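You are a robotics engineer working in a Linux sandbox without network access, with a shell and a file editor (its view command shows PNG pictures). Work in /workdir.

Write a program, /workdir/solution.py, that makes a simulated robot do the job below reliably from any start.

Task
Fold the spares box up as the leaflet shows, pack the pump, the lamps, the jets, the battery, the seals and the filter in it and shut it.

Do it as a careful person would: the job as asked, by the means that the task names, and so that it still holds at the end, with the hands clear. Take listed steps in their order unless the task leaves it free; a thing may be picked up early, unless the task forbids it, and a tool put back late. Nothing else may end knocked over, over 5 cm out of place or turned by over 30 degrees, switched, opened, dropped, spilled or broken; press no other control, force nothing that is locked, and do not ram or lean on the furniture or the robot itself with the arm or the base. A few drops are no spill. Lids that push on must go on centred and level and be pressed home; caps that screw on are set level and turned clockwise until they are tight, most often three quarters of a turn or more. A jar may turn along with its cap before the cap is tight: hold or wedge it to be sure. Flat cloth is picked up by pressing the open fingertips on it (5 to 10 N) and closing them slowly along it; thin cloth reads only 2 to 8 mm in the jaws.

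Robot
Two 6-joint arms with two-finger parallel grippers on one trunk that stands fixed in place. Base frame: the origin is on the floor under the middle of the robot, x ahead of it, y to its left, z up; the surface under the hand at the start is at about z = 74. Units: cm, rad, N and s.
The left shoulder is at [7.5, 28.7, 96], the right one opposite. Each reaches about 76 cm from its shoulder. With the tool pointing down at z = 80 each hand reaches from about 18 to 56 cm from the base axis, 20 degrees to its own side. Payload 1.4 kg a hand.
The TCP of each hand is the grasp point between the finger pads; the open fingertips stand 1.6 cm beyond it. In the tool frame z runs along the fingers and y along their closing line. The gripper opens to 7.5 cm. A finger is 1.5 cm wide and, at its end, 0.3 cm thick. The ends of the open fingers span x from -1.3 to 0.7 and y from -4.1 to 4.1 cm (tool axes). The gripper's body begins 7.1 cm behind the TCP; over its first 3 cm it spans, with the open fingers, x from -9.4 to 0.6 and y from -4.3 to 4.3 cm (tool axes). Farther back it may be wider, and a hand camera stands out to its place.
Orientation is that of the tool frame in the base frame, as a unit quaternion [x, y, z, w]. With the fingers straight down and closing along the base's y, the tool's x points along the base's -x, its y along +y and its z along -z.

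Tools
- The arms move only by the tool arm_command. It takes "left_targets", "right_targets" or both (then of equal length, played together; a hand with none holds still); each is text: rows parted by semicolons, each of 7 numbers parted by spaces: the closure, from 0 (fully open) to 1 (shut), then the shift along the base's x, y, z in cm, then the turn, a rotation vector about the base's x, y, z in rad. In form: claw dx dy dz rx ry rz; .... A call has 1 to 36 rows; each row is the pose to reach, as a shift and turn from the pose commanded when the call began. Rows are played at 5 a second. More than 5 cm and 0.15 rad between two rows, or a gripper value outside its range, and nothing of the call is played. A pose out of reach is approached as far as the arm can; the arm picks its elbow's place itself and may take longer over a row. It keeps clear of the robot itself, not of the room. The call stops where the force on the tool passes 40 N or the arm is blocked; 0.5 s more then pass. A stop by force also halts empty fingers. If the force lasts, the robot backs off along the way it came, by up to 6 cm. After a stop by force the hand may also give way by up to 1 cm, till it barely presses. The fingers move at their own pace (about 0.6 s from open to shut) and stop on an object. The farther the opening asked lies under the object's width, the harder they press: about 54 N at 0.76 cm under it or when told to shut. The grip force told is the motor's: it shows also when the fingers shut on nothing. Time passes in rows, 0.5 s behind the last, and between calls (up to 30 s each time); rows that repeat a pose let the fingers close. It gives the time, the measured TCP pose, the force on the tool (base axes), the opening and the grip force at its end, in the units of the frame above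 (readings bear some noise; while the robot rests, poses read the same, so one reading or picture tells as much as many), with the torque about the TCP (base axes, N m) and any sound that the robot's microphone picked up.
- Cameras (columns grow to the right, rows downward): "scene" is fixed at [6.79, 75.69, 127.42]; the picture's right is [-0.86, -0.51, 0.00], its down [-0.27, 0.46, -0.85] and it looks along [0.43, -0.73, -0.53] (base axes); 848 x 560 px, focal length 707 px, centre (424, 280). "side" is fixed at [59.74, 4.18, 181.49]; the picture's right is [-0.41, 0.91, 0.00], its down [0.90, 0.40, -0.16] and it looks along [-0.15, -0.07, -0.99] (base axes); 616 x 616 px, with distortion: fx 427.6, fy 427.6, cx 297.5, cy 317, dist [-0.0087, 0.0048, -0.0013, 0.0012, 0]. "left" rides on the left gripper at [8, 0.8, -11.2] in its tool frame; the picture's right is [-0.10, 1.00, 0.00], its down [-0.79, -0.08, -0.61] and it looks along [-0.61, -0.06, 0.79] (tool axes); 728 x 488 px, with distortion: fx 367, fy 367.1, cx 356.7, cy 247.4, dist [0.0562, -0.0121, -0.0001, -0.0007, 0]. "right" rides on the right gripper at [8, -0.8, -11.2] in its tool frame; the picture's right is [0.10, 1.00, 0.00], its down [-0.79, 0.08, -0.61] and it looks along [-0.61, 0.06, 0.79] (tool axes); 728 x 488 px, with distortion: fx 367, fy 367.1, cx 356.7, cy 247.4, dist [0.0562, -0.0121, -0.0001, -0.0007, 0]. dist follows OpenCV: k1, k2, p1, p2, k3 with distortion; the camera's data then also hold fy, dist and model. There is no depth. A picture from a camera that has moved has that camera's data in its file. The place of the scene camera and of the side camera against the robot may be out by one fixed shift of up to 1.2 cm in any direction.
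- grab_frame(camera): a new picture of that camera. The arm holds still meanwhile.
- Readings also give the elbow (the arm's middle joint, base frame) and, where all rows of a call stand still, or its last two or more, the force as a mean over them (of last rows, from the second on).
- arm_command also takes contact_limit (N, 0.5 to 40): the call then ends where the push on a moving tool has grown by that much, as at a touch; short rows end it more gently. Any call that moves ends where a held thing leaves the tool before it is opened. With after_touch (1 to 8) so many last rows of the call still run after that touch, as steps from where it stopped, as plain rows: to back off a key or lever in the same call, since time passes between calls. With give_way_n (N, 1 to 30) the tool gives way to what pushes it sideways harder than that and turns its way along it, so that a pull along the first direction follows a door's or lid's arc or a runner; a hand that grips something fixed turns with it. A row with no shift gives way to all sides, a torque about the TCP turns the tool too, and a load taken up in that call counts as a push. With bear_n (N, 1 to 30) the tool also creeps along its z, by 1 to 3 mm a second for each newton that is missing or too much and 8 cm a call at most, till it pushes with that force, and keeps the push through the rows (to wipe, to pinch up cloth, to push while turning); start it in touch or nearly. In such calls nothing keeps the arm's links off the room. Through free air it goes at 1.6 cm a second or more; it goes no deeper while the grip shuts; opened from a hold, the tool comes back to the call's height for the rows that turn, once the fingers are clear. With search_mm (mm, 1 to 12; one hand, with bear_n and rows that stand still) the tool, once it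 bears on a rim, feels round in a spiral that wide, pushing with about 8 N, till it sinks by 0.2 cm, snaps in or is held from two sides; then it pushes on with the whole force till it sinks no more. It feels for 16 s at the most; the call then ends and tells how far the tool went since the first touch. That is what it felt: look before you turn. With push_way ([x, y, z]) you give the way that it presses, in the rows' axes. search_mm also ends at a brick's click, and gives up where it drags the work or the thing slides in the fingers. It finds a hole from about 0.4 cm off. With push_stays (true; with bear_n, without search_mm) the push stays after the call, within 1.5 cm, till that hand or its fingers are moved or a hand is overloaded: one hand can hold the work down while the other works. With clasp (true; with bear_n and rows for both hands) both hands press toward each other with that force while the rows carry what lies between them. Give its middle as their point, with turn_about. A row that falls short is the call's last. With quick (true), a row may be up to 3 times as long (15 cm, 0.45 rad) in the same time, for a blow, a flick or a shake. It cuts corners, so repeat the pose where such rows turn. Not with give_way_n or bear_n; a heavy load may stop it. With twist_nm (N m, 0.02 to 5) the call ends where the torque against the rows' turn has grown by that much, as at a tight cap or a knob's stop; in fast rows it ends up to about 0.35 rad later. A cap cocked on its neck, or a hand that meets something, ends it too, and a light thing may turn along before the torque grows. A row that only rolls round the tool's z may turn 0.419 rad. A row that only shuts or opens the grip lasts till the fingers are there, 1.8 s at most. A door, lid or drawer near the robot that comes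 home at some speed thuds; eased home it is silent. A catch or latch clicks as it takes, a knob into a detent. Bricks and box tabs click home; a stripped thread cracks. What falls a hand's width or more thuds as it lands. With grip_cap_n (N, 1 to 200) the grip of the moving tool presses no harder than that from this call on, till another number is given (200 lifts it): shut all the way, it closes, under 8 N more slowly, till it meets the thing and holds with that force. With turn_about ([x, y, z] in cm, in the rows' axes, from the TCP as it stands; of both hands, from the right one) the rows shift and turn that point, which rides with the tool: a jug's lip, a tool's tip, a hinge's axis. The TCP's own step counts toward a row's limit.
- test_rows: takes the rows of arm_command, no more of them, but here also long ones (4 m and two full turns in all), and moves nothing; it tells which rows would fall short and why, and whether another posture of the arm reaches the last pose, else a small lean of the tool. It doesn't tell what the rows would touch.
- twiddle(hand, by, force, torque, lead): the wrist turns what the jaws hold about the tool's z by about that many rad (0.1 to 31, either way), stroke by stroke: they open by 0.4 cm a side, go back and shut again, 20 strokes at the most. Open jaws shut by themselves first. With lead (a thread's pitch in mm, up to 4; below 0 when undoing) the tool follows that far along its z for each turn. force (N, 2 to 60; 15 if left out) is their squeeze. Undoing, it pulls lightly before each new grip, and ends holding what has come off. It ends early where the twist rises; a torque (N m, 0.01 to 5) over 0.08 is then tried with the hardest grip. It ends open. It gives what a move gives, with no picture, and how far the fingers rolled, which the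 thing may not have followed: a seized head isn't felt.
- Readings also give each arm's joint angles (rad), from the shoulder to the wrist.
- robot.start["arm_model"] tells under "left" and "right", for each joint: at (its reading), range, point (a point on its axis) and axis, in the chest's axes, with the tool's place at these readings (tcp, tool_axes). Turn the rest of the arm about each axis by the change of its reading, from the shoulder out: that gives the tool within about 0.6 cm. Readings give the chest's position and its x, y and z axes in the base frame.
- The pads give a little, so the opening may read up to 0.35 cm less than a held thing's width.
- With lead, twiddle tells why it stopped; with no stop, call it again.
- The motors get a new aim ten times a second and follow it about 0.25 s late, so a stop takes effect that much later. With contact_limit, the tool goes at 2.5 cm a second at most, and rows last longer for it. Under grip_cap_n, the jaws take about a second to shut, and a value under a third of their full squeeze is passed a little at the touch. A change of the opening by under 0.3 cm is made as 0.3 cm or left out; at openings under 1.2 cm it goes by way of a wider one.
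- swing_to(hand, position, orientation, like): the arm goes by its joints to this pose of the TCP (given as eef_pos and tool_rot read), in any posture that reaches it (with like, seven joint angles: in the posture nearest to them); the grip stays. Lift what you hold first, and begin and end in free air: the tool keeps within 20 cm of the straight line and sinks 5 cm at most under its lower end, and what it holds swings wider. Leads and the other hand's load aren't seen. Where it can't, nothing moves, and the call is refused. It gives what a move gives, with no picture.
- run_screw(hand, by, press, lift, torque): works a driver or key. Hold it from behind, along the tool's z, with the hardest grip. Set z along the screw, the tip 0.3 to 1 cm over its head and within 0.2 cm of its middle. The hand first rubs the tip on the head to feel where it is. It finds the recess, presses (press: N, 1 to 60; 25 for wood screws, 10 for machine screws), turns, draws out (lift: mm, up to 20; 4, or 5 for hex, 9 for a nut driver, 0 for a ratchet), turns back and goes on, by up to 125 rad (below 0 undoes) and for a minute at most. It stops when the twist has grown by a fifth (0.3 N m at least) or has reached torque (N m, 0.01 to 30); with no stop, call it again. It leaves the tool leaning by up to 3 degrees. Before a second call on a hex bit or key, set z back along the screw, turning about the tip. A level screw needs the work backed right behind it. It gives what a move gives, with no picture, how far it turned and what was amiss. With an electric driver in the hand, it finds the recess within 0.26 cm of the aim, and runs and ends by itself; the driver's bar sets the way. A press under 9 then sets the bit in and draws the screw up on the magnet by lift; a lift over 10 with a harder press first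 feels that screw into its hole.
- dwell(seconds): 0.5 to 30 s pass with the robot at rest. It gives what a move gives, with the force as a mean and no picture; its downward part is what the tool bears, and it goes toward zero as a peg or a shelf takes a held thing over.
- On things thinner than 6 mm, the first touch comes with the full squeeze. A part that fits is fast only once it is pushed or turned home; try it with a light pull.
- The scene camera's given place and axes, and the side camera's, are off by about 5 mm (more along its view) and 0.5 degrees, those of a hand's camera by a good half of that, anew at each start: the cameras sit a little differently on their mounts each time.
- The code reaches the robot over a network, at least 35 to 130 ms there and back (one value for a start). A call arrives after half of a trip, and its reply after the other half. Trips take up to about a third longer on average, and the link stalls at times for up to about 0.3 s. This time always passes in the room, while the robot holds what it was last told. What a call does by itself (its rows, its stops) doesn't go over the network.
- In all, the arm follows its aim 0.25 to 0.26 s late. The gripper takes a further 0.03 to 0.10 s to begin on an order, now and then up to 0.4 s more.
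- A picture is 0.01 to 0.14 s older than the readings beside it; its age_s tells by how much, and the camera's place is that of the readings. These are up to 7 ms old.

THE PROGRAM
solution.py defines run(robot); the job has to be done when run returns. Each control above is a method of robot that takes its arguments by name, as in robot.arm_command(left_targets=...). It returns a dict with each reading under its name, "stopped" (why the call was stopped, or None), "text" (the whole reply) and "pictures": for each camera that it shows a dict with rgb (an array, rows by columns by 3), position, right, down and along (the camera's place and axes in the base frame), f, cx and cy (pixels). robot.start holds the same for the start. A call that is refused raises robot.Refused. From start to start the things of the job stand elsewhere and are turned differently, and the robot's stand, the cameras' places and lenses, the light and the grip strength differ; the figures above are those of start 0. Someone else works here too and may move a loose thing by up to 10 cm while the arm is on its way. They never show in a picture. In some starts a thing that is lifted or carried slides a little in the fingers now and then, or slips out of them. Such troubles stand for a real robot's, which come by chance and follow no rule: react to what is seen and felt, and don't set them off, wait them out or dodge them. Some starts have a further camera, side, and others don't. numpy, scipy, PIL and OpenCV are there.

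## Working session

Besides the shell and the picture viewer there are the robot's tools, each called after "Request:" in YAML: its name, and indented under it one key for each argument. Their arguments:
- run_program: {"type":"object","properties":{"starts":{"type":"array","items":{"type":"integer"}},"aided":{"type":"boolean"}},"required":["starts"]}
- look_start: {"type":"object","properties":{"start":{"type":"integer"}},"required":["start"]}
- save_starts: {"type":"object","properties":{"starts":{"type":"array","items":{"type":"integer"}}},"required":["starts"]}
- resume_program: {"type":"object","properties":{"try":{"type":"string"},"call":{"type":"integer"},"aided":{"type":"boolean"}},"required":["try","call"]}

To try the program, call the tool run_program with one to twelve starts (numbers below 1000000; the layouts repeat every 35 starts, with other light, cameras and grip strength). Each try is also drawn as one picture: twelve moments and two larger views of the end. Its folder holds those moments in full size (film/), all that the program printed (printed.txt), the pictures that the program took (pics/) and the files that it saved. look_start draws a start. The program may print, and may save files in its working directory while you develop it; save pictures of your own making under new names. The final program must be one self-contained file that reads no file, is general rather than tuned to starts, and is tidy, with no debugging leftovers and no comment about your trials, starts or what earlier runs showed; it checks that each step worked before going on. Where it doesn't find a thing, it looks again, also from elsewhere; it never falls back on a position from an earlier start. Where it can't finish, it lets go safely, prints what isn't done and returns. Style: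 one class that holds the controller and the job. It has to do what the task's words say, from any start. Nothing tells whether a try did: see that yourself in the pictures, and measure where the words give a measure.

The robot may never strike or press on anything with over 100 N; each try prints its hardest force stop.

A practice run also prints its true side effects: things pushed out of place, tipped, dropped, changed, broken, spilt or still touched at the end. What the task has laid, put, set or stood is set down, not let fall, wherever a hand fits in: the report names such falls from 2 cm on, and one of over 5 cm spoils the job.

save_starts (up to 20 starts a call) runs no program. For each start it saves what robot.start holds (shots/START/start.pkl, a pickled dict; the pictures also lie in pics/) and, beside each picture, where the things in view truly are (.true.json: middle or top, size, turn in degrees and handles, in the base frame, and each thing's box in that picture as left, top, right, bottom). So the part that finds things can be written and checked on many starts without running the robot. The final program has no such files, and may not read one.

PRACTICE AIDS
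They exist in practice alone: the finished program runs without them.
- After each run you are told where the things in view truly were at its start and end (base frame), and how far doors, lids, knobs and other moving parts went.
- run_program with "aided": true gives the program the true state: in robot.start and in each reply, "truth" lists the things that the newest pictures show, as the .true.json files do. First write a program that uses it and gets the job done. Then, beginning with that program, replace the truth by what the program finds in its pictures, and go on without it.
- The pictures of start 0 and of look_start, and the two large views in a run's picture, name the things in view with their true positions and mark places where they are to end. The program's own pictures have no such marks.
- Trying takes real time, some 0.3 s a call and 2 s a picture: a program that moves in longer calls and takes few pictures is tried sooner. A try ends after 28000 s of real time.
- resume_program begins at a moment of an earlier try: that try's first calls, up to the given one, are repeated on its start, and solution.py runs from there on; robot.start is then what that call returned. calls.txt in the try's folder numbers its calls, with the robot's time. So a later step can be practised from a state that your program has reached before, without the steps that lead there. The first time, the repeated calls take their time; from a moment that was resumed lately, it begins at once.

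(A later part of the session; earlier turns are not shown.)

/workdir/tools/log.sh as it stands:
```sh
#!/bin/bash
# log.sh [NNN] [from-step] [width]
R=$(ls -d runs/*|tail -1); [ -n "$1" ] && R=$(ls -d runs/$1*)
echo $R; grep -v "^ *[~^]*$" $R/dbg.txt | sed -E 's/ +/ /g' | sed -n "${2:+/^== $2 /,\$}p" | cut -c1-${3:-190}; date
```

Request:
resume_program:
  try: "runs/077_start10"
  call: 78
  aided: true

```text
start 10: the program ran to its end; ended at 146 s after 41 calls; force stops 0; side effects: none; picture: runs/081_start10/film.png
truly, at the start (base frame, cm): spares box middle [34.9, 1.3, 74.1], turned -9.0 degrees; pump middle [64.8, 42.1, 75.0], turned -92.0 degrees; spares box inside top [34.9, 1.5, 74.3], turned -9.0 degrees; lamps middle [21.8, 36.0, 74.8], turned 100.0 degrees; jets middle [48.6, 41.2, 74.9], turned -56.0 degrees; battery middle [47.7, -23.5, 75.0], turned -49.0 degrees; seals middle [22.6, -26.4, 74.8], turned 124.0 degrees; filter middle [32.2, -39.1, 75.0], turned -131.0 degrees; spares box left back ear middle [23.9, 13.9, 74.1], turned to 0.0 degrees (shut 90.0, open 0.0); spares box back wall middle [36.5, 12.0, 74.1], turned to -0.0 degrees (shut 90.0, open 0.0); spares box left lid wing middle [26.5, 24.3, 74.1], turned to 0.0 degrees (shut 90.0, open 0.0); spares box lid middle [38.1, 22.2, 74.1], turned to 0.0 degrees (shut 90.0, open 0.0); spares box left side middle [22.2, 3.3, 74.1], turned to 0.0 degrees (shut 90.0, open 0.0); spares box lid flap middle [39.6, 32.0, 74.1], turned to 0.0 degrees (shut 90.0, open 0.0); spares box right back ear middle [49.2, 10.0, 74.1], turned to 0.0 degrees (shut 90.0, open 0.0); spares box right lid wing middle [49.7, 20.8, 74.1], turned to 0.0 degrees (shut 90.0, open 0.0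)
truly, at the end (base frame, cm): spares box middle [35.3, 1.1, 74.2], turned -8.0 degrees; pump middle [64.8, 42.1, 75.0], turned -92.0 degrees; spares box inside top [35.3, 1.3, 74.3], turned -8.0 degrees; lamps middle [27.4, 43.7, 74.8], turned 124.0 degrees; jets middle [48.6, 41.2, 74.9], turned -56.0 degrees; battery middle [42.8, -31.2, 75.0], turned -2.0 degrees; seals middle [22.6, -26.4, 74.8], turned 124.0 degrees; filter middle [32.2, -39.1, 75.0], turned -131.0 degrees; spares box lid flap middle [39.4, 31.8, 74.1], turned to 0.0 degrees (shut 90.0, open 0.0); spares box inner wall middle [33.1, -15.5, 74.2], turned to 0.4 degrees (shut 90.0, open 0.0); spares box right front ear middle [46.6, -11.2, 74.2], turned to -0.0 degrees (shut 90.0, open 0.0); spares box wall top middle [33.5, -12.6, 74.2], turned to -0.3 degrees (shut 90.0, open 0.0); spares box front wall middle [33.9, -9.6, 74.2], turned to 0.0 degrees (shut 90.0, open 0.0); spares box lid middle [38.1, 22.1, 74.1], turned to -0.0 degrees (shut 90.0, open 0.0); spares box right lid wing middle [49.8, 20.8, 74.2], turned to 0.2 degrees (shut 90.0, open 0.0); spares box left lid wing middle [26.5, 23.9, 74.2], turned to 0.1 degrees (shut 90.0, open 0.0)
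truly, parts that move: spares box left back ear turns from 90 (shut) to 0 (open) degrees: 0 at the start, 0 to 0 on the way, 0 at the end; spares box back wall turns from 90 (shut) to 0 (open) degrees: -0 at the start, -0 to -0 on the way, -0 at the end; spares box left lid wing turns from 90 (shut) to 0 (open) degrees: 0 at the start, 0 to 0.1 on the way, 0.1 at the end; spares box lid turns from 90 (shut) to 0 (open) degrees: 0 at the start, 0 to 0 on the way, -0 at the end; spares box left side turns from 90 (shut) to 0 (open) degrees: 0 at the start, 0 to 0 on the way, 0 at the end; spares box lid flap turns from 90 (shut) to 0 (open) degrees: 0 at the start, -0.1 to 0.1 on the way, 0 at the end; spares box right back ear turns from 90 (shut) to 0 (open) degrees: 0 at the start, 0 to 0 on the way, 0 at the end; spares box right lid wing turns from 90 (shut) to 0 (open) degrees: 0 at the start, 0 to 0.2 on the way, 0.2 at the end
rips
    raise Unfinished(f"the {hand} hand can't reach the end of the blank")
<run_path>.Unfinished: the right hand can't reach the end of the blank
```

```bash
cd /workdir && tools/log.sh | sed 's/array//g; s/[(),]//g'
```

```text
runs/081_start10
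trial 8 5 False
 box [-0.01 0.71] -9.0 'l' [ 0.64 33.43 0.12] [-1.4 7.4 6.7] 'r' [ 0.56 -19.19 0.24] [-0.4 -4.8 3. ] 
 box [2.42 0.08] -6.0 'l' [ 2.08 33.45 0.14] [-5.4 3.6 5.2] 'r' [ 0.5  -19.28 0.19] [-2.2 -3.9 1.9] 
 box [ 3.14 -0.01] -5.0 'l' [ 4.03 33.34 0.17] [-4.6 4.6 6.9] 'r' [ 0.75 -19.43 0.14] [-4.9 -5.1 4.4] 
 box [ 4.29 -0.23] -5.0 'l' [ 6.18 33.37 0.13] [-6.4 4.1 7.3] 'r' [ 0.83 -19.37 0.1 ] [-5.6 -4.3 6.7] 
trial -6 6 False
 box [-0.01 0.1 ] -6.0 'l' [ 0.65 33.39 0.08] [0.2 7.3 8.5] 'r' [ 0.71 -19.16 0.17] [-0.9 -6.2 7.3] 
 box [-0.62 0.14] -6.0 'l' [ 0.6  33.32 0.16] [4.6 4.9 6.1] 'r' [ 0.29 -19.23 0.18] [ 4.7 -5.8 7.5] 
 box [-1.92 0.1 ] -6.0 'l' [ 0.3  33.35 0.19] [5.4 6.4 4.6] 'r' [ 0.37 -19.24 0.21] [ 5.2 -6.8 4.7] 
 box [-3.64 0.22] -6.0 'l' [ 0.36 33.35 0.1 ] [5.3 4.5 5.8] 'r' [ 0.28 -19.33 0.19] [ 5.2 -5.5 6. ] 
trial 7 5 True
 box [0. 0.] -6.0 'l' [ 0.7  32.36 0.78] [-1.6 6.4 10.9] 'r' [ 0.64 -18.12 0.85] [-1.1 -6.5 11.1] 
 box [0. 0.] -6.0 'l' [ 0.98 32.16 0.74] [-7.1 6.7 12.4] 'r' [ 2.09 -17.41 0.81] [-5.4 -3.5 11. ] 
 box [ 0.11 -0.09] -6.0 'l' [ 1.86 31.78 0.7 ] [-7.8 2.3 13.4] 'r' [ 4.04 -16.4  0.76] [-5.8 -2.5 11.6] 
 box [ 0.21 -0.08] -6.0 'l' [ 3.12 31.22 0.71] [-7.6 0.6 17.5] 'r' [ 10.17 -15.34 0.74] [-0.3 -2.5 3.9] 
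Traceback most recent call last:
 File "solution.py" line 1982 in run
 s.exp
 File "solution.py" line 1977 in exp
 s.trial85False;s.trial-66False6;s.trial75True;s.trial-74False4
 File "solution.py" line 1962 in trial
 else: grips=s.end_gripshandboxes
 File "solution.py" line 1129 in end_grips
 raise Unfinishedf"the {hand} hand can't reach the end of the blank"
<run_path>.Unfinished: the right hand can't reach the end of the blank
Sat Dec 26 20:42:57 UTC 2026
```

```bash
cd /workdir; ls src tools exp; wc -l src/*
```

```text
exp:
x1.py
x10.py
x11.py
x12.py
x13.py
x14.py
x15.py
x16.py
x17.py
x18.py
x19.py
x2.py
x20.py
x21.py
x22.py
x23.py
x24.py
x25.py
x26.py
x27.py
x28.py
x29.py
x3.py
x30.py
x31.py
x32.py
x33.py
x34.py
x4.py
x5.py
x6.py
x7.py
x8.py
x9.py
y1.py

src:
a_head.py
b_arm.py
c_see.py
d_things.py
e_fold.py
f_pack.py
g_job.py
z_dev.py

tools:
build.py
calib1.py
cam.py
crops.py
draw.py
flatfit.py
kin.py
lg.sh
log.sh
montage.py
off.py
ortho.py
rep.py
stiff.py
t1.py
truth.py
   291 src/a_head.py
   282 src/b_arm.py
   384 src/c_see.py
   123 src/d_things.py
   523 src/e_fold.py
   166 src/f_pack.py
    44 src/g_job.py
   138 src/z_dev.py
  1951 total
```

```bash
cd /workdir; cat src/a_head.py src/b_arm.py
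```

```text
"""Fold the spares box as its leaflet shows, pack the six cartons in it and shut it.

Lengths are in cm, angles in degrees unless they are joint angles, poses are 4 x 4 matrices.
The box frame has its origin on the table under the middle of the box's floor, X across the
blank and Y toward the lid. Where the lid lies to the robot's right, the program works in the
mirror image of the room, so "left" always names the hand on the lid's side.
"""
from functools import partial

import cv2
import numpy as np
from scipy.ndimage import gaussian_filter, map_coordinates
from scipy.optimize import least_squares
from scipy.spatial import ConvexHull
from scipy.spatial.transform import Rotation

HANDS = ("left", "right")
OTHER = {"left": "right", "right": "left"}
JOINTS = [0, 1, 3, 4, 5, 6]
STIFFNESS = np.array([8000, 8000, 8000, 1000, 1000, 1000.0])  # N cm / rad
TABLE = 74.0
CARD = 0.3
OPENING = 7.5
DOWN = np.diag([-1.0, 1.0, -1.0])
TIP = np.array([0.0, 0.0, 1.5])
SET = 0.63  # the share of a fold, beyond its first 8 degrees, that a crease keeps
SETTING = 5.0  # seconds for which a fold is held
LEANS = (0, 12, 24, 35, 43)
# work: how far the middle of the box should stand from the table's front edge, and its least and greatest x
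STATIONS = {
    "far side": (3, 39.0, 40.0),
    "near side": (13, 39.5, 47.0),
    "front": (8, 39.0, 46.0),
    "back ear": (8, 38.0, 41.5),
    "far wing": (6, 39.0, 41.0),
    "near wing": (10.5, 39.5, 45.0),
    "lid": (8, 39.0, 42.0),
}
# name: size, the logarithms of its red and blue over its green (None for white), its lane in the box
CARTONS = {
    "pump": ((5.0, 3.6, 2.0), None, -5.4),
    "lamps": ((5.6, 4.0, 1.7), (0.87, -0.36), 0.3),
    "jets": ((5.2, 2.6, 1.8), (-0.35, 0.47), 5.8),
    "battery": ((7.0, 2.2, 2.0), (0.22, 0.63), -5.4),
    "seals": ((4.4, 3.4, 1.7), (-0.62, -0.48), 0.3),
    "filter": ((4.6, 2.4, 2.1), (0.2, -1.2), 5.8),
}


def _symmetric(half):
    return half + [(-x, y) for x, y in reversed(half)]


def _blank():
    """name: (parent, a point of the crease, the crease's axis, the flat outline)"""
    panels = {
        "floor": (None, (0, 0), (1, 0), _symmetric([(10.15, -8.15), (10.15, 8.15)])),
        "front": ("floor", (0, -8.15), (-1, 0), _symmetric([(10.3, -13.47), (10.3, -8.15)])),
        "top": ("front", (0, -13.47), (-1, 0), _symmetric([(9.9, -14.15), (9.9, -13.47)])),
        "inner": ("top", (0, -14.15), (-1, 0), _symmetric([(9.66, -19.15), (9.88, -14.15)])),
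        "back": ("floor", (0, 8.15), (1, 0), _symmetric([(10.15, 8.15), (10.15, 13.46)])),
        "lid": ("back", (0, 13.46), (1, 0), _symmetric([(9.75, 13.46), (9.75, 28.76)])),
        "flap": ("lid", (0, 28.76), (1, 0), _symmetric([(9.24, 28.76), (8.1, 33.2)])),
    }
    ear = [(10.47, 7.83), (15.27, 7.83), (15.27, 11.85), (14.27, 13.72), (10.47, 13.72)]
    wing = [(9.75, 14.1), (10.6, 14.2), (11.5, 14.75), (12.45, 16.0), (13.45, 17.55),
            (14.2, 19.0), (14.2, 26.5), (9.75, 28.2)]
    side = [(10.15, -7.83), (15.45, -7.83), (15.45, 7.83), (10.15, 7.83)]
    for s in (1, -1):
        panels["side", s] = ("floor", (s * 10.15, 0), (0, -s), [(s * x, y) for x, y in side])
        panels["wing", s] = ("lid", (s * 9.75, 0), (0, -s), [(s * x, y) for x, y in wing])
        for name, e in (("front ear", -1), ("back ear", 1)):
            panels[name, s] = (("side", s), (0, e * 7.83), (e, 0), [(s * x, e * y) for x, y in ear])
    return panels


PANELS = _blank()
CREASES = [name for name in PANELS if name != "floor"]


def _lineage(name):
    return [] if name == "floor" else [name] + _lineage(PANELS[name][0])


CARRIES = np.array([[crease in _lineage(name) for crease in CREASES] for name in PANELS])


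class Unfinished(Exception):
    """A step could not be done."""


def unit(v):
    return np.asarray(v, float) / np.linalg.norm(v)


def spin(vector):
    """The rotation matrix of a rotation vector in rad."""
    angle = np.linalg.norm(vector)
    if angle < 1e-12:
        return np.eye(3)
    x, y, z = np.asarray(vector) / angle
    k = np.array([[0, -z, y], [z, 0, -x], [-y, x, 0]])
    return np.eye(3) + np.sin(angle) * k + (1 - np.cos(angle)) * k @ k


def rot(axis, degrees):
    return spin(np.eye(3)["xyz".index(axis)] * np.radians(degrees))


def across(flip, lean):
    """The tool's axes in a crease's frame: the fingers close across the crease and lean along it."""
    return rot("z", 90 * flip) @ rot("y", -lean) @ DOWN


def rotation_of(axes):
    """The nearest rotation to three given axes."""
    return Rotation.from_matrix(np.array(axes, float).T).as_matrix()


def turn_of(matrix):
    return Rotation.from_matrix(matrix[:3, :3]).as_rotvec()


def pose(position=(0, 0, 0), rotation=np.eye(3), point=(0, 0, 0)):
    """The pose with this rotation that puts its own point at position."""
    result = np.eye(4)
    result[:3, :3] = rotation
    result[:3, 3] = np.asarray(position, float) - rotation @ np.asarray(point, float)
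    return result


def about(centre, step):
    """A shift step[:3] and a turn step[3:] about centre."""
    return pose(centre + np.asarray(step[:3]), spin(step[3:]), centre)


def apply(frame, points):
    return np.asarray(points, float) @ frame[:3, :3].T + frame[:3, 3]


def inverse(frame):
    return pose((0, 0, 0), frame[:3, :3].T, frame[:3, 3])


def gap(a, b):
    """The shift and turn that lead from pose b to pose a."""
    return np.r_[a[:3, 3] - b[:3, 3], turn_of(a[:3, :3] @ b[:3, :3].T)]


def shifted(frame, shift):
    return pose(shift) @ frame


def blend(a, b, share):
    step = gap(b, a) * share
    return pose(a[:3, 3] + step[:3], spin(step[3:]) @ a[:3, :3])


def wrap(degrees, period=360.0):
    return (degrees + period / 2) % period - period / 2


def heading(frame):
    return np.degrees(np.arctan2(frame[1, 0], frame[0, 0]))


def cuboid(xs, ys, zs):
    return np.stack(np.meshgrid(xs, ys, zs, indexing="ij"), -1).reshape(-1, 3).astype(float)


def block(size, step=None):
    """The corners of a carton that stands on its origin, or points on and in it that lie a step apart."""
    return cuboid(*(np.linspace(0, s, 2 + int(s / step) if step else 2) for s in size)) - (size[0] / 2, size[1] / 2, 0)


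def table_grid(xs, ys, z):
    return cuboid(xs, ys, (z,)).reshape(len(xs), len(ys), 3)


def gripper_parts(width):
    """Convex lumps of the gripper in the tool frame."""
    parts = [cuboid((-9.5, 0.7), (-4.4, 4.4), (-7.9, -5.6)), cuboid((-7.3, -1.5), (-2.9, 2.9), (-20, -7.9))]
    for s in (1, -1):
        def slab(x, thick, z):
            return cuboid((x, 0.65), (s * width / 2, s * (width / 2 + thick)), (z,))
        parts.append(np.vstack([slab(-0.8, 0.3, 1.6), slab(-3.4, 0.85, -1.0)]))
        parts.append(np.vstack([slab(-3.4, 0.85, -1.0), slab(-6.3, 1.8, -3.5)]))
        parts.append(np.vstack([slab(-6.3, 1.8, -3.5), slab(-9.6, 2.5, -4.8), slab(-9.6, 2.5, -6.0)]))
    return parts + [cuboid((-2, 9.5), (-1.6, 1.6), (-12.7, -9.7))]


def filled(part):
    """Points on and in a convex lump."""
    return np.unique(np.vstack([part[:, None] + share * (part - part[:, None]) for share in (0.25, 0.5)]).reshape(-1, 3), axis=0)


BODY = np.vstack([filled(part) for part in gripper_parts(OPENING)])
HOUSING = np.vstack([gripper_parts(OPENING)[k] for k in (0, 1, -1)])


def clearance(tool, width, points):
    """About how far the gripper stays from the nearest of these points."""
    local = apply(inverse(tool), points)
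    local = local[np.linalg.norm(local, axis=1) < 23]
    planes = [ConvexHull(part).equations for part in gripper_parts(width)]
    return min((local @ plane[:, :3].T + plane[:, 3]).max(1).min(initial=10.0) for plane in planes)


def panel_frames(box, folds):
    """Where each panel's flat outline is carried by the creases."""
    frames = {}
    for name, (parent, point, axis, _) in PANELS.items():
        if parent is None:
            frames[name] = box
        else:
            turn = np.radians(folds[name]) * np.array([*axis, 0.0])
            frames[name] = frames[parent] @ about(np.array([*point, CARD / 2]), np.r_[0, 0, 0, turn])
    return frames


def within(outline, points, margin=0.0):
    """Which points lie in a convex outline that is grown by margin."""
    corners = np.asarray(outline, float)
    along = np.roll(corners, -1, 0) - corners
    normals = np.c_[along[:, 1], -along[:, 0]] / np.linalg.norm(along, axis=1)[:, None]
    normals *= np.sign(((corners - corners.mean(0)) * normals).sum(1))[:, None]
    return (points[..., :2] @ normals.T - (corners * normals).sum(1) < margin).all(-1)


def project(view, points):
    x, y, z = np.moveaxis(apply(inverse(view["pose"]), points), -1, 0)
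    z = np.maximum(z, 0.05)
    x, y = x / z, y / z
    k1, k2, p1, p2, k3 = view["dist"]
    r2 = np.minimum(x * x + y * y, 3.0)
    gain = 1 + r2 * (k1 + r2 * (k2 + r2 * k3))
    x, y = (x * gain + 2 * p1 * x * y + p2 * (r2 + 2 * x * x),
            y * gain + 2 * p2 * x * y + p1 * (r2 + 2 * y * y))
    return np.stack([view["fx"] * x + view["cx"], view["fy"] * y + view["cy"]], -1)


def sample(image, pixels, outside=0.0):
    return map_coordinates(image, [pixels[..., 1], pixels[..., 0]], order=1, cval=outside)


def peak(scores, offsets):
    """The place and height of each row's maximum, between the samples."""
    rows = np.arange(len(scores))
    best = np.clip(scores.argmax(1), 1, scores.shape[1] - 2)
    a, b, c = scores[rows, best - 1], scores[rows, best], scores[rows, best + 1]
    share = np.clip(0.5 * (a - c) / np.minimum(a - 2 * b + c, -1e-6), -1, 1)
    return offsets[best] + share * (offsets[1] - offsets[0]), b


def _edge_samples():
    """Points along the panels' borders: panel, place, outward normal, the crease that lies there."""
    rows = []
    for index, (name, (_, _, _, outline)) in enumerate(PANELS.items()):
        corners = np.array(outline, float)
        for a, b in zip(corners, np.roll(corners, -1, 0)):
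            length = np.linalg.norm(b - a)
            if length < 1.0:
                continue
            normal = unit([b[1] - a[1], a[0] - b[0]])
            normal *= np.sign(normal @ (a - corners.mean(0)))
            crease = -1
            for k, other in enumerate(CREASES):
                parent, point, axis, _ = PANELS[other]
                off = [abs((c[0] - point[0]) * axis[1] - (c[1] - point[1]) * axis[0]) for c in (a, b)]
                if name in (other, parent) and max(off) < 0.05:
                    crease = k
            for share in np.linspace(0.35 / length, 1 - 0.35 / length, max(2, int(length / 0.6))):
                place = a + share * (b - a)
                tab = name == "inner" and normal[1] < -0.9
                if tab and min(abs(abs(place[0]) - 3.95), abs(abs(place[0]) - 7.25)) < 0.4:
                    continue
                place[1] -= 0.28 * (tab and 4 < abs(place[0]) < 7.2)
                rows.append([index, *place, *normal, crease])
    for x in np.r_[np.arange(4.2, 7.1, 0.4), -np.arange(4.2, 7.1, 0.4)]:
        rows += [[0, x, -7.68, 0, 1, -2], [0, x, -7.22, 0, -1, -2]]
    return np.array(rows)


def _face_samples(outline):
    low, high = np.min(outline, 0), np.max(outline, 0)
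    points = cuboid(*(np.linspace(a, b, 2 + int(b - a)) for a, b in zip(low, high)), (CARD / 2,))
    return points[within(outline, points, 0.2)]


EDGES = _edge_samples()
FACES = {name: _face_samples(panel[3]) for name, panel in PANELS.items()}


class SparesBoxJob:
    """The controller of both arms, their cameras, and the job."""

    def __init__(self, robot):
        self.robot = robot
        self.reading = robot.start
        self.fixed = [name for name in ("scene", "side") if name in robot.start["pictures"]]
        self.mirror = 1
        self.model_arms()
        self.command = {hand: self.chain[hand]["tool"] for hand in HANDS}
        self.closure = {hand: 1 - self.width(hand) / OPENING for hand in HANDS}
        self.push = {hand: np.zeros(6) for hand in HANDS}
        self.arm_error = {hand: np.zeros(9) for hand in HANDS}
        self.lens_error = {name: np.eye(4) for name in (*HANDS, *self.fixed)}
        self.drift = {hand: np.eye(4) for hand in HANDS}
        self.box = np.eye(4)
        self.folds = dict.fromkeys(CREASES, 0.0)
        self.table = None
        self.cartons = {}
        self.clicks = 0

    # ---------------------------------------------------------------- the robot, and its mirror image

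    def mirrored(self, frame):
        flip = np.diag([1, self.mirror, 1, 1.0])
        return flip @ frame @ flip

    def limb(self, name):
        """The robot's own name for a hand or a camera."""
        return name if self.mirror > 0 else OTHER.get(name, name)

    def swap_sides(self):
        """Go on in the mirror image of the room, in which the lid lies to the left."""
        self.mirror = -1
        self.model_arms()
        self.command = {hand: self.mirrored(self.command[self.limb(hand)]) for hand in HANDS}
        self.closure = {hand: self.closure[self.limb(hand)] for hand in HANDS}
        self.box = self.mirrored(self.box) @ pose(rotation=rot("z", 180))

    def model_arms(self):
        start, flip = self.robot.start, np.array([1, self.mirror, 1])
        chest = pose(start["chest position"], rotation_of(start["chest axes"]))
        self.chain, self.mount = {}, {}
        for hand in HANDS:
            model = start["arm_model"][self.limb(hand)]
            axes = np.array(model["axis"])[JOINTS] @ chest[:3, :3].T * flip * self.mirror
            self.chain[hand] = {
                "at": np.array(model["at"])[JOINTS],
                "range": np.array(model["range"])[JOINTS],
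                "points": apply(chest, np.array(model["point"])[JOINTS]) * flip,
                "axes": axes / np.linalg.norm(axes, axis=1)[:, None],
                "tool": self.mirrored(chest @ pose(model["tcp"], rotation_of(model["tool_axes"]))),
                "sense": 1 if self.limb(hand) == "right" else -1,
            }
            self.mount[hand] = inverse(self.chain[hand]["tool"]) @ self.camera_pose(start["pictures"][self.limb(hand)])

    def joints(self, hand):
        return np.array(self.reading[self.limb(hand) + "_joint angles"])[JOINTS]

    def width(self, hand):
        return self.reading[self.limb(hand) + "_width"]

    def rest(self, seconds):
        self.reading = self.robot.dwell(seconds=seconds)

    # ---------------------------------------------------------------- kinematics

    def forward(self, hand, joints):
        """The tool's pose, and a point and the axis of each joint."""
        chain, frame, points, axes = self.chain[hand], np.eye(4), [], []
        for point, axis, angle in zip(chain["points"], chain["axes"], joints - chain["at"]):
            points.append(apply(frame, point))
            axes.append(frame[:3, :3] @ axis)
            frame = frame @ pose(point, spin(axis * angle), point)
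        return frame @ chain["tool"], np.array(points), np.array(axes)

    def solve(self, hand, target, joints):
        """Joint angles for a pose, and by how much they miss it."""
        weights = np.array([1, 1, 1, 20, 20, 20.0])
        for _ in range(60):
            tool, points, axes = self.forward(hand, joints)
            miss = gap(target, tool) * weights
            if np.linalg.norm(miss) < 2e-3:
                break
            slope = np.vstack([np.cross(axes, tool[:3, 3] - points).T, axes.T]) * weights[:, None]
            step = np.linalg.solve(slope.T @ slope + 0.5 * np.eye(6), slope.T @ miss)
            before = joints
            joints = np.clip(joints + step / max(1.0, abs(step).max() / 0.3), *self.chain[hand]["range"].T)
            if abs(joints - before).max() < 1e-5:
                break
        return joints, np.linalg.norm(miss)

    def joint_error(self, hand, joints, error=None):
        """How far the links stand from the motors' readings: a fixed offset and a sag under their weight."""
        error = self.arm_error[hand] if error is None else error
        tool, points, axes = self.forward(hand, joints)
        masses = np.array([points[2], points[3], apply(tool, (-4, 0, -12))])
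        result = error[:6].copy()
        for k in (1, 2, 3):
            result[k] += error[5 + k] * np.cross(masses[k - 1:] - points[k], (0, 0, -0.01)).sum(0) @ axes[k]
        return result

    def real(self, hand, joints=None):
        """Where the tool truly is at these readings."""
        joints = self.joints(hand) if joints is None else joints
        return self.drift[hand] @ self.forward(hand, joints + self.joint_error(hand, joints))[0]

    def aim(self, hand):
        """Where the tool would truly be if it kept to its command."""
        joints = commanded = self.solve(hand, self.command[hand], self.joints(hand))[0]
        for _ in range(4):
            joints = commanded - self.lean(hand, joints, self.push[hand])
        return self.real(hand, joints)

    def lean(self, hand, joints, force):
        """How far the joints give way under a force that the fingertips exert."""
        tool, points, axes = self.forward(hand, joints)
        return ((np.cross(apply(tool, TIP) - points, force[:3]) + force[3:]) * axes).sum(1) / STIFFNESS

    def bearable(self, hand, joints, force):
        """As much of a force as the arm can exert before it trails its command so far that it counts as blocked."""
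        trail = gap(self.forward(hand, joints + self.lean(hand, joints, force))[0], self.forward(hand, joints)[0])
        return force / max(1.0, np.linalg.norm(trail[:3]) / 9.0)

    def motor_angles(self, hand, target, seed, spare=0.0):
        """Readings at which the tool is truly at target, or None where the joints have less than spare left."""
        links, miss = self.solve(hand, inverse(self.drift[hand]) @ target, seed)
        joints = links - self.joint_error(hand, links - self.arm_error[hand][:6])
        low, high = self.chain[hand]["range"].T
        if miss > 0.05 or joints[2] < 0.36 + 3 * spare or (joints < low + spare).any() or (joints > high - spare).any():
            return None
        return joints

    def posture(self, hand, target, spare=0.0):
        return self.motor_angles(hand, target, np.array([0.3 * self.chain[hand]["sense"], 0.7, 1.4, 0.8, 1.57, 0.0]), spare)

    def reaches(self, hand, target):
        body = apply(target, BODY)
        if ((body[:, 0] < 17.8) & (body[:, 2] > 81) & (body[:, 2] < 94)).any():
            return False
        return apply(target, HOUSING)[:, 2].min() > TABLE + 0.6 and self.posture(hand, target, 0.045) is not None

    def bearing(self, hand, point):
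        """The direction in which an arm reaches out to a point."""
        x, y = (np.asarray(point) - self.chain[hand]["points"][0])[:2]
        return np.degrees(np.arctan2(y, x))

    def above(self, hand, target, rise):
        """The pose so much higher, leaning outward or drawn in as far as the arm's reach asks."""
        tip = apply(target, TIP) + (0, 0, rise)
        outward = rot("z", self.bearing(hand, tip))[:, 0]
        for lean in (0, 4, 8, 12, 17, 23, 30, 40, -8, -16):
            for back in (0, 0.2 * rise):
                result = pose(tip - back * outward, spin(np.radians(lean) * np.cross(outward, (0, 0, 1))) @ target[:3, :3], TIP)
                if self.reaches(hand, result):
                    return result
        raise Unfinished(f"the {hand} hand can't get above {np.round(target[:3, 3])}")

    # ---------------------------------------------------------------- motion

    def rows(self, hand, path, step):
        """Commands and closures along a path of true poses.

        A number in the path sets the closure. A pose may be paired with a force that the fingertips
        are to exert there: the soft joints are then aimed that much beyond it."""
        here, closure, push = self.aim(hand), self.closure[hand], self.push[hand]
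        joints = self.solve(hand, self.command[hand], self.joints(hand))[0]
        joints = joints - self.lean(hand, joints, push)
        rows = []
        for entry in path:
            if np.isscalar(entry):
                closure = entry
                continue
            target, force = (entry[0], np.r_[entry[1], 0, 0, 0][:6]) if isinstance(entry, tuple) else (entry, np.zeros(6))
            change = np.linalg.norm((force - push) / (1, 1, 1, 24, 24, 24))
            way = self.way(hand, here, joints, target, step, change)
            for k, joints in enumerate(way, 1):
                exerted = self.bearable(hand, joints, push + k / len(way) * (force - push))
                rows.append((self.forward(hand, joints + self.lean(hand, joints, exerted))[0], closure, exerted))
            here, push = target, force
        if not rows or np.isscalar(path[-1]):
            rows += [(rows[-1][0] if rows else self.command[hand], closure, push)] * 2
        return rows

    def way(self, hand, here, joints, target, step, change):
        """Joint angles row by row: along the straight line where the arm can follow it, else by the joints."""
        def shares(shift, turn):
            count = int(np.ceil(max(1, (shift + 0.25 * change) / step, turn / min(0.125, 0.06 * step) + change / 4)))
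            return np.arange(1, count + 1) / count

        straight = [joints]
        for share in shares(*np.linalg.norm(gap(target, here).reshape(2, 3), axis=1)):
            if straight[-1] is not None:
                straight.append(self.motor_angles(hand, blend(here, target, share), straight[-1]))
        if straight[-1] is not None:
            return straight[1:]
        goal = self.posture(hand, target)
        if goal is None:
            raise Unfinished(f"the {hand} hand can't reach {np.round(target[:3, 3])}")
        poses = [self.forward(hand, joints + share * (goal - joints))[0] for share in np.linspace(0, 1, 11)]
        pace = 10 * np.max([np.linalg.norm(gap(a, b).reshape(2, 3), axis=1) for a, b in zip(poses, poses[1:])], 0)
        return [joints + share * (goal - joints) for share in shares(*pace)]

    def play(self, rows, **options):
        """Play rows of one hand or both; tells whether they were stopped."""
        length = max(map(len, rows.values()))
        rows = {hand: part + part[-1:] * (length - len(part)) for hand, part in rows.items()}
        for first in range(0, length, 36):
            texts = {}
            for hand, part in rows.items():
                start = self.mirrored(self.command[hand])
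                texts[self.limb(hand) + "_targets"] = ";".join(
                    " ".join(f"{value:.4f}" for value in (np.clip(closure, 0, 1), *gap(self.mirrored(target), start)))
                    for target, closure, _ in part[first:first + 36])
            self.reading = self.robot.arm_command(**texts, **options)
            self.clicks += self.reading["text"].count("click")
            self.watcher = None
            for hand, part in rows.items():
                self.command[hand], self.closure[hand], self.push[hand] = part[first:first + 36][-1]
            for hand in HANDS:
                if self.reading["stopped"] or self.limb(hand) + " hand out of reach" in self.reading["text"]:
                    self.command[hand], self.push[hand] = self.forward(hand, self.joints(hand))[0], np.zeros(6)
            if self.reading["stopped"]:
                return True
        return False

    def take_stock(self, hand):
        """In free air the tool keeps to its command, unless a stop has changed that unnoticed."""
        tool = self.forward(hand, self.joints(hand))[0]
        if np.linalg.norm(gap(self.command[hand], tool) * (1, 1, 1, 15, 15, 15)) > 0.8:
            self.command[hand] = tool

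    def move(self, hand, *path, step=3.5, **options):
        return self.play({hand: self.rows(hand, path, step)}, **options)

    def move_both(self, paths, step=3.5, **options):
        return self.play({hand: self.rows(hand, path, step) for hand, path in paths.items()}, **options)

    def obstacles(self, but=None):
        """Points on the box and on the cartons."""
        points = [apply(frame, FACES[name]) for name, frame in panel_frames(self.box, self.folds).items()]
        return np.vstack(points + [apply(carton["pose"], block(carton["size"], 0.8))
                                   for name, carton in self.cartons.items() if name != but])

    def travel(self, hand, target, closure, *then, lowest=8.0):
        """Go to target over the top of everything on the way."""
        here = self.aim(hand)
        if np.linalg.norm(gap(here, target) * (1, 1, 0, 6, 6, 6)) < 3:
            return self.move(hand, closure, target, *then)
        start, end, points = apply(here, TIP), apply(target, TIP), self.obstacles()
        way = (end - start)[:2]
        share = np.clip((points - start)[:, :2] @ way / (way @ way + 1e-6), 0, 1)
        near = np.linalg.norm((points - start)[:, :2] - share[:, None] * way, axis=1) < 13
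        level = max(TABLE + lowest, points[near, 2].max(initial=0) + 3.0)
        out, over = ([self.above(hand, place, level - tip[2])] * 2 if tip[2] < level - 0.5 else []
                     for place, tip in ((here, start), (target, end)))
        unload = [here] if self.push[hand].any() else []
        return self.move(hand, *unload, *out, closure, *over, target, *then)

    def home(self, hand):
        return pose((26, 30 if hand == "left" else -30, TABLE + 28), DOWN)

    def park(self, hand):
        if np.linalg.norm(gap(self.aim(hand), self.home(hand))[:3]) > 3:
            self.travel(hand, self.home(hand), 0, lowest=12)
            self.take_stock(hand)

    def settle(self, hand, target, tolerance=0.15, axes=(1, 1, 1)):
        """Make up for the joints' friction until the fingertips are at target."""
        for _ in range(3):
            miss = (apply(target, TIP) - apply(self.real(hand), TIP)) * axes
            if np.linalg.norm(miss) < tolerance or np.linalg.norm(miss) > 1.5:
                break
            self.move(hand, shifted(self.aim(hand), miss))

    def lower(self, hand, target, height):
        """Come to rest right over target, then go straight down to it."""
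        over = self.above(hand, target, height)
        self.settle(hand, over, axes=(1, 1, 0))
        return self.move(hand, shifted(target, gap(self.aim(hand), over)[:3] * (1, 1, 0)), step=1.2)
```

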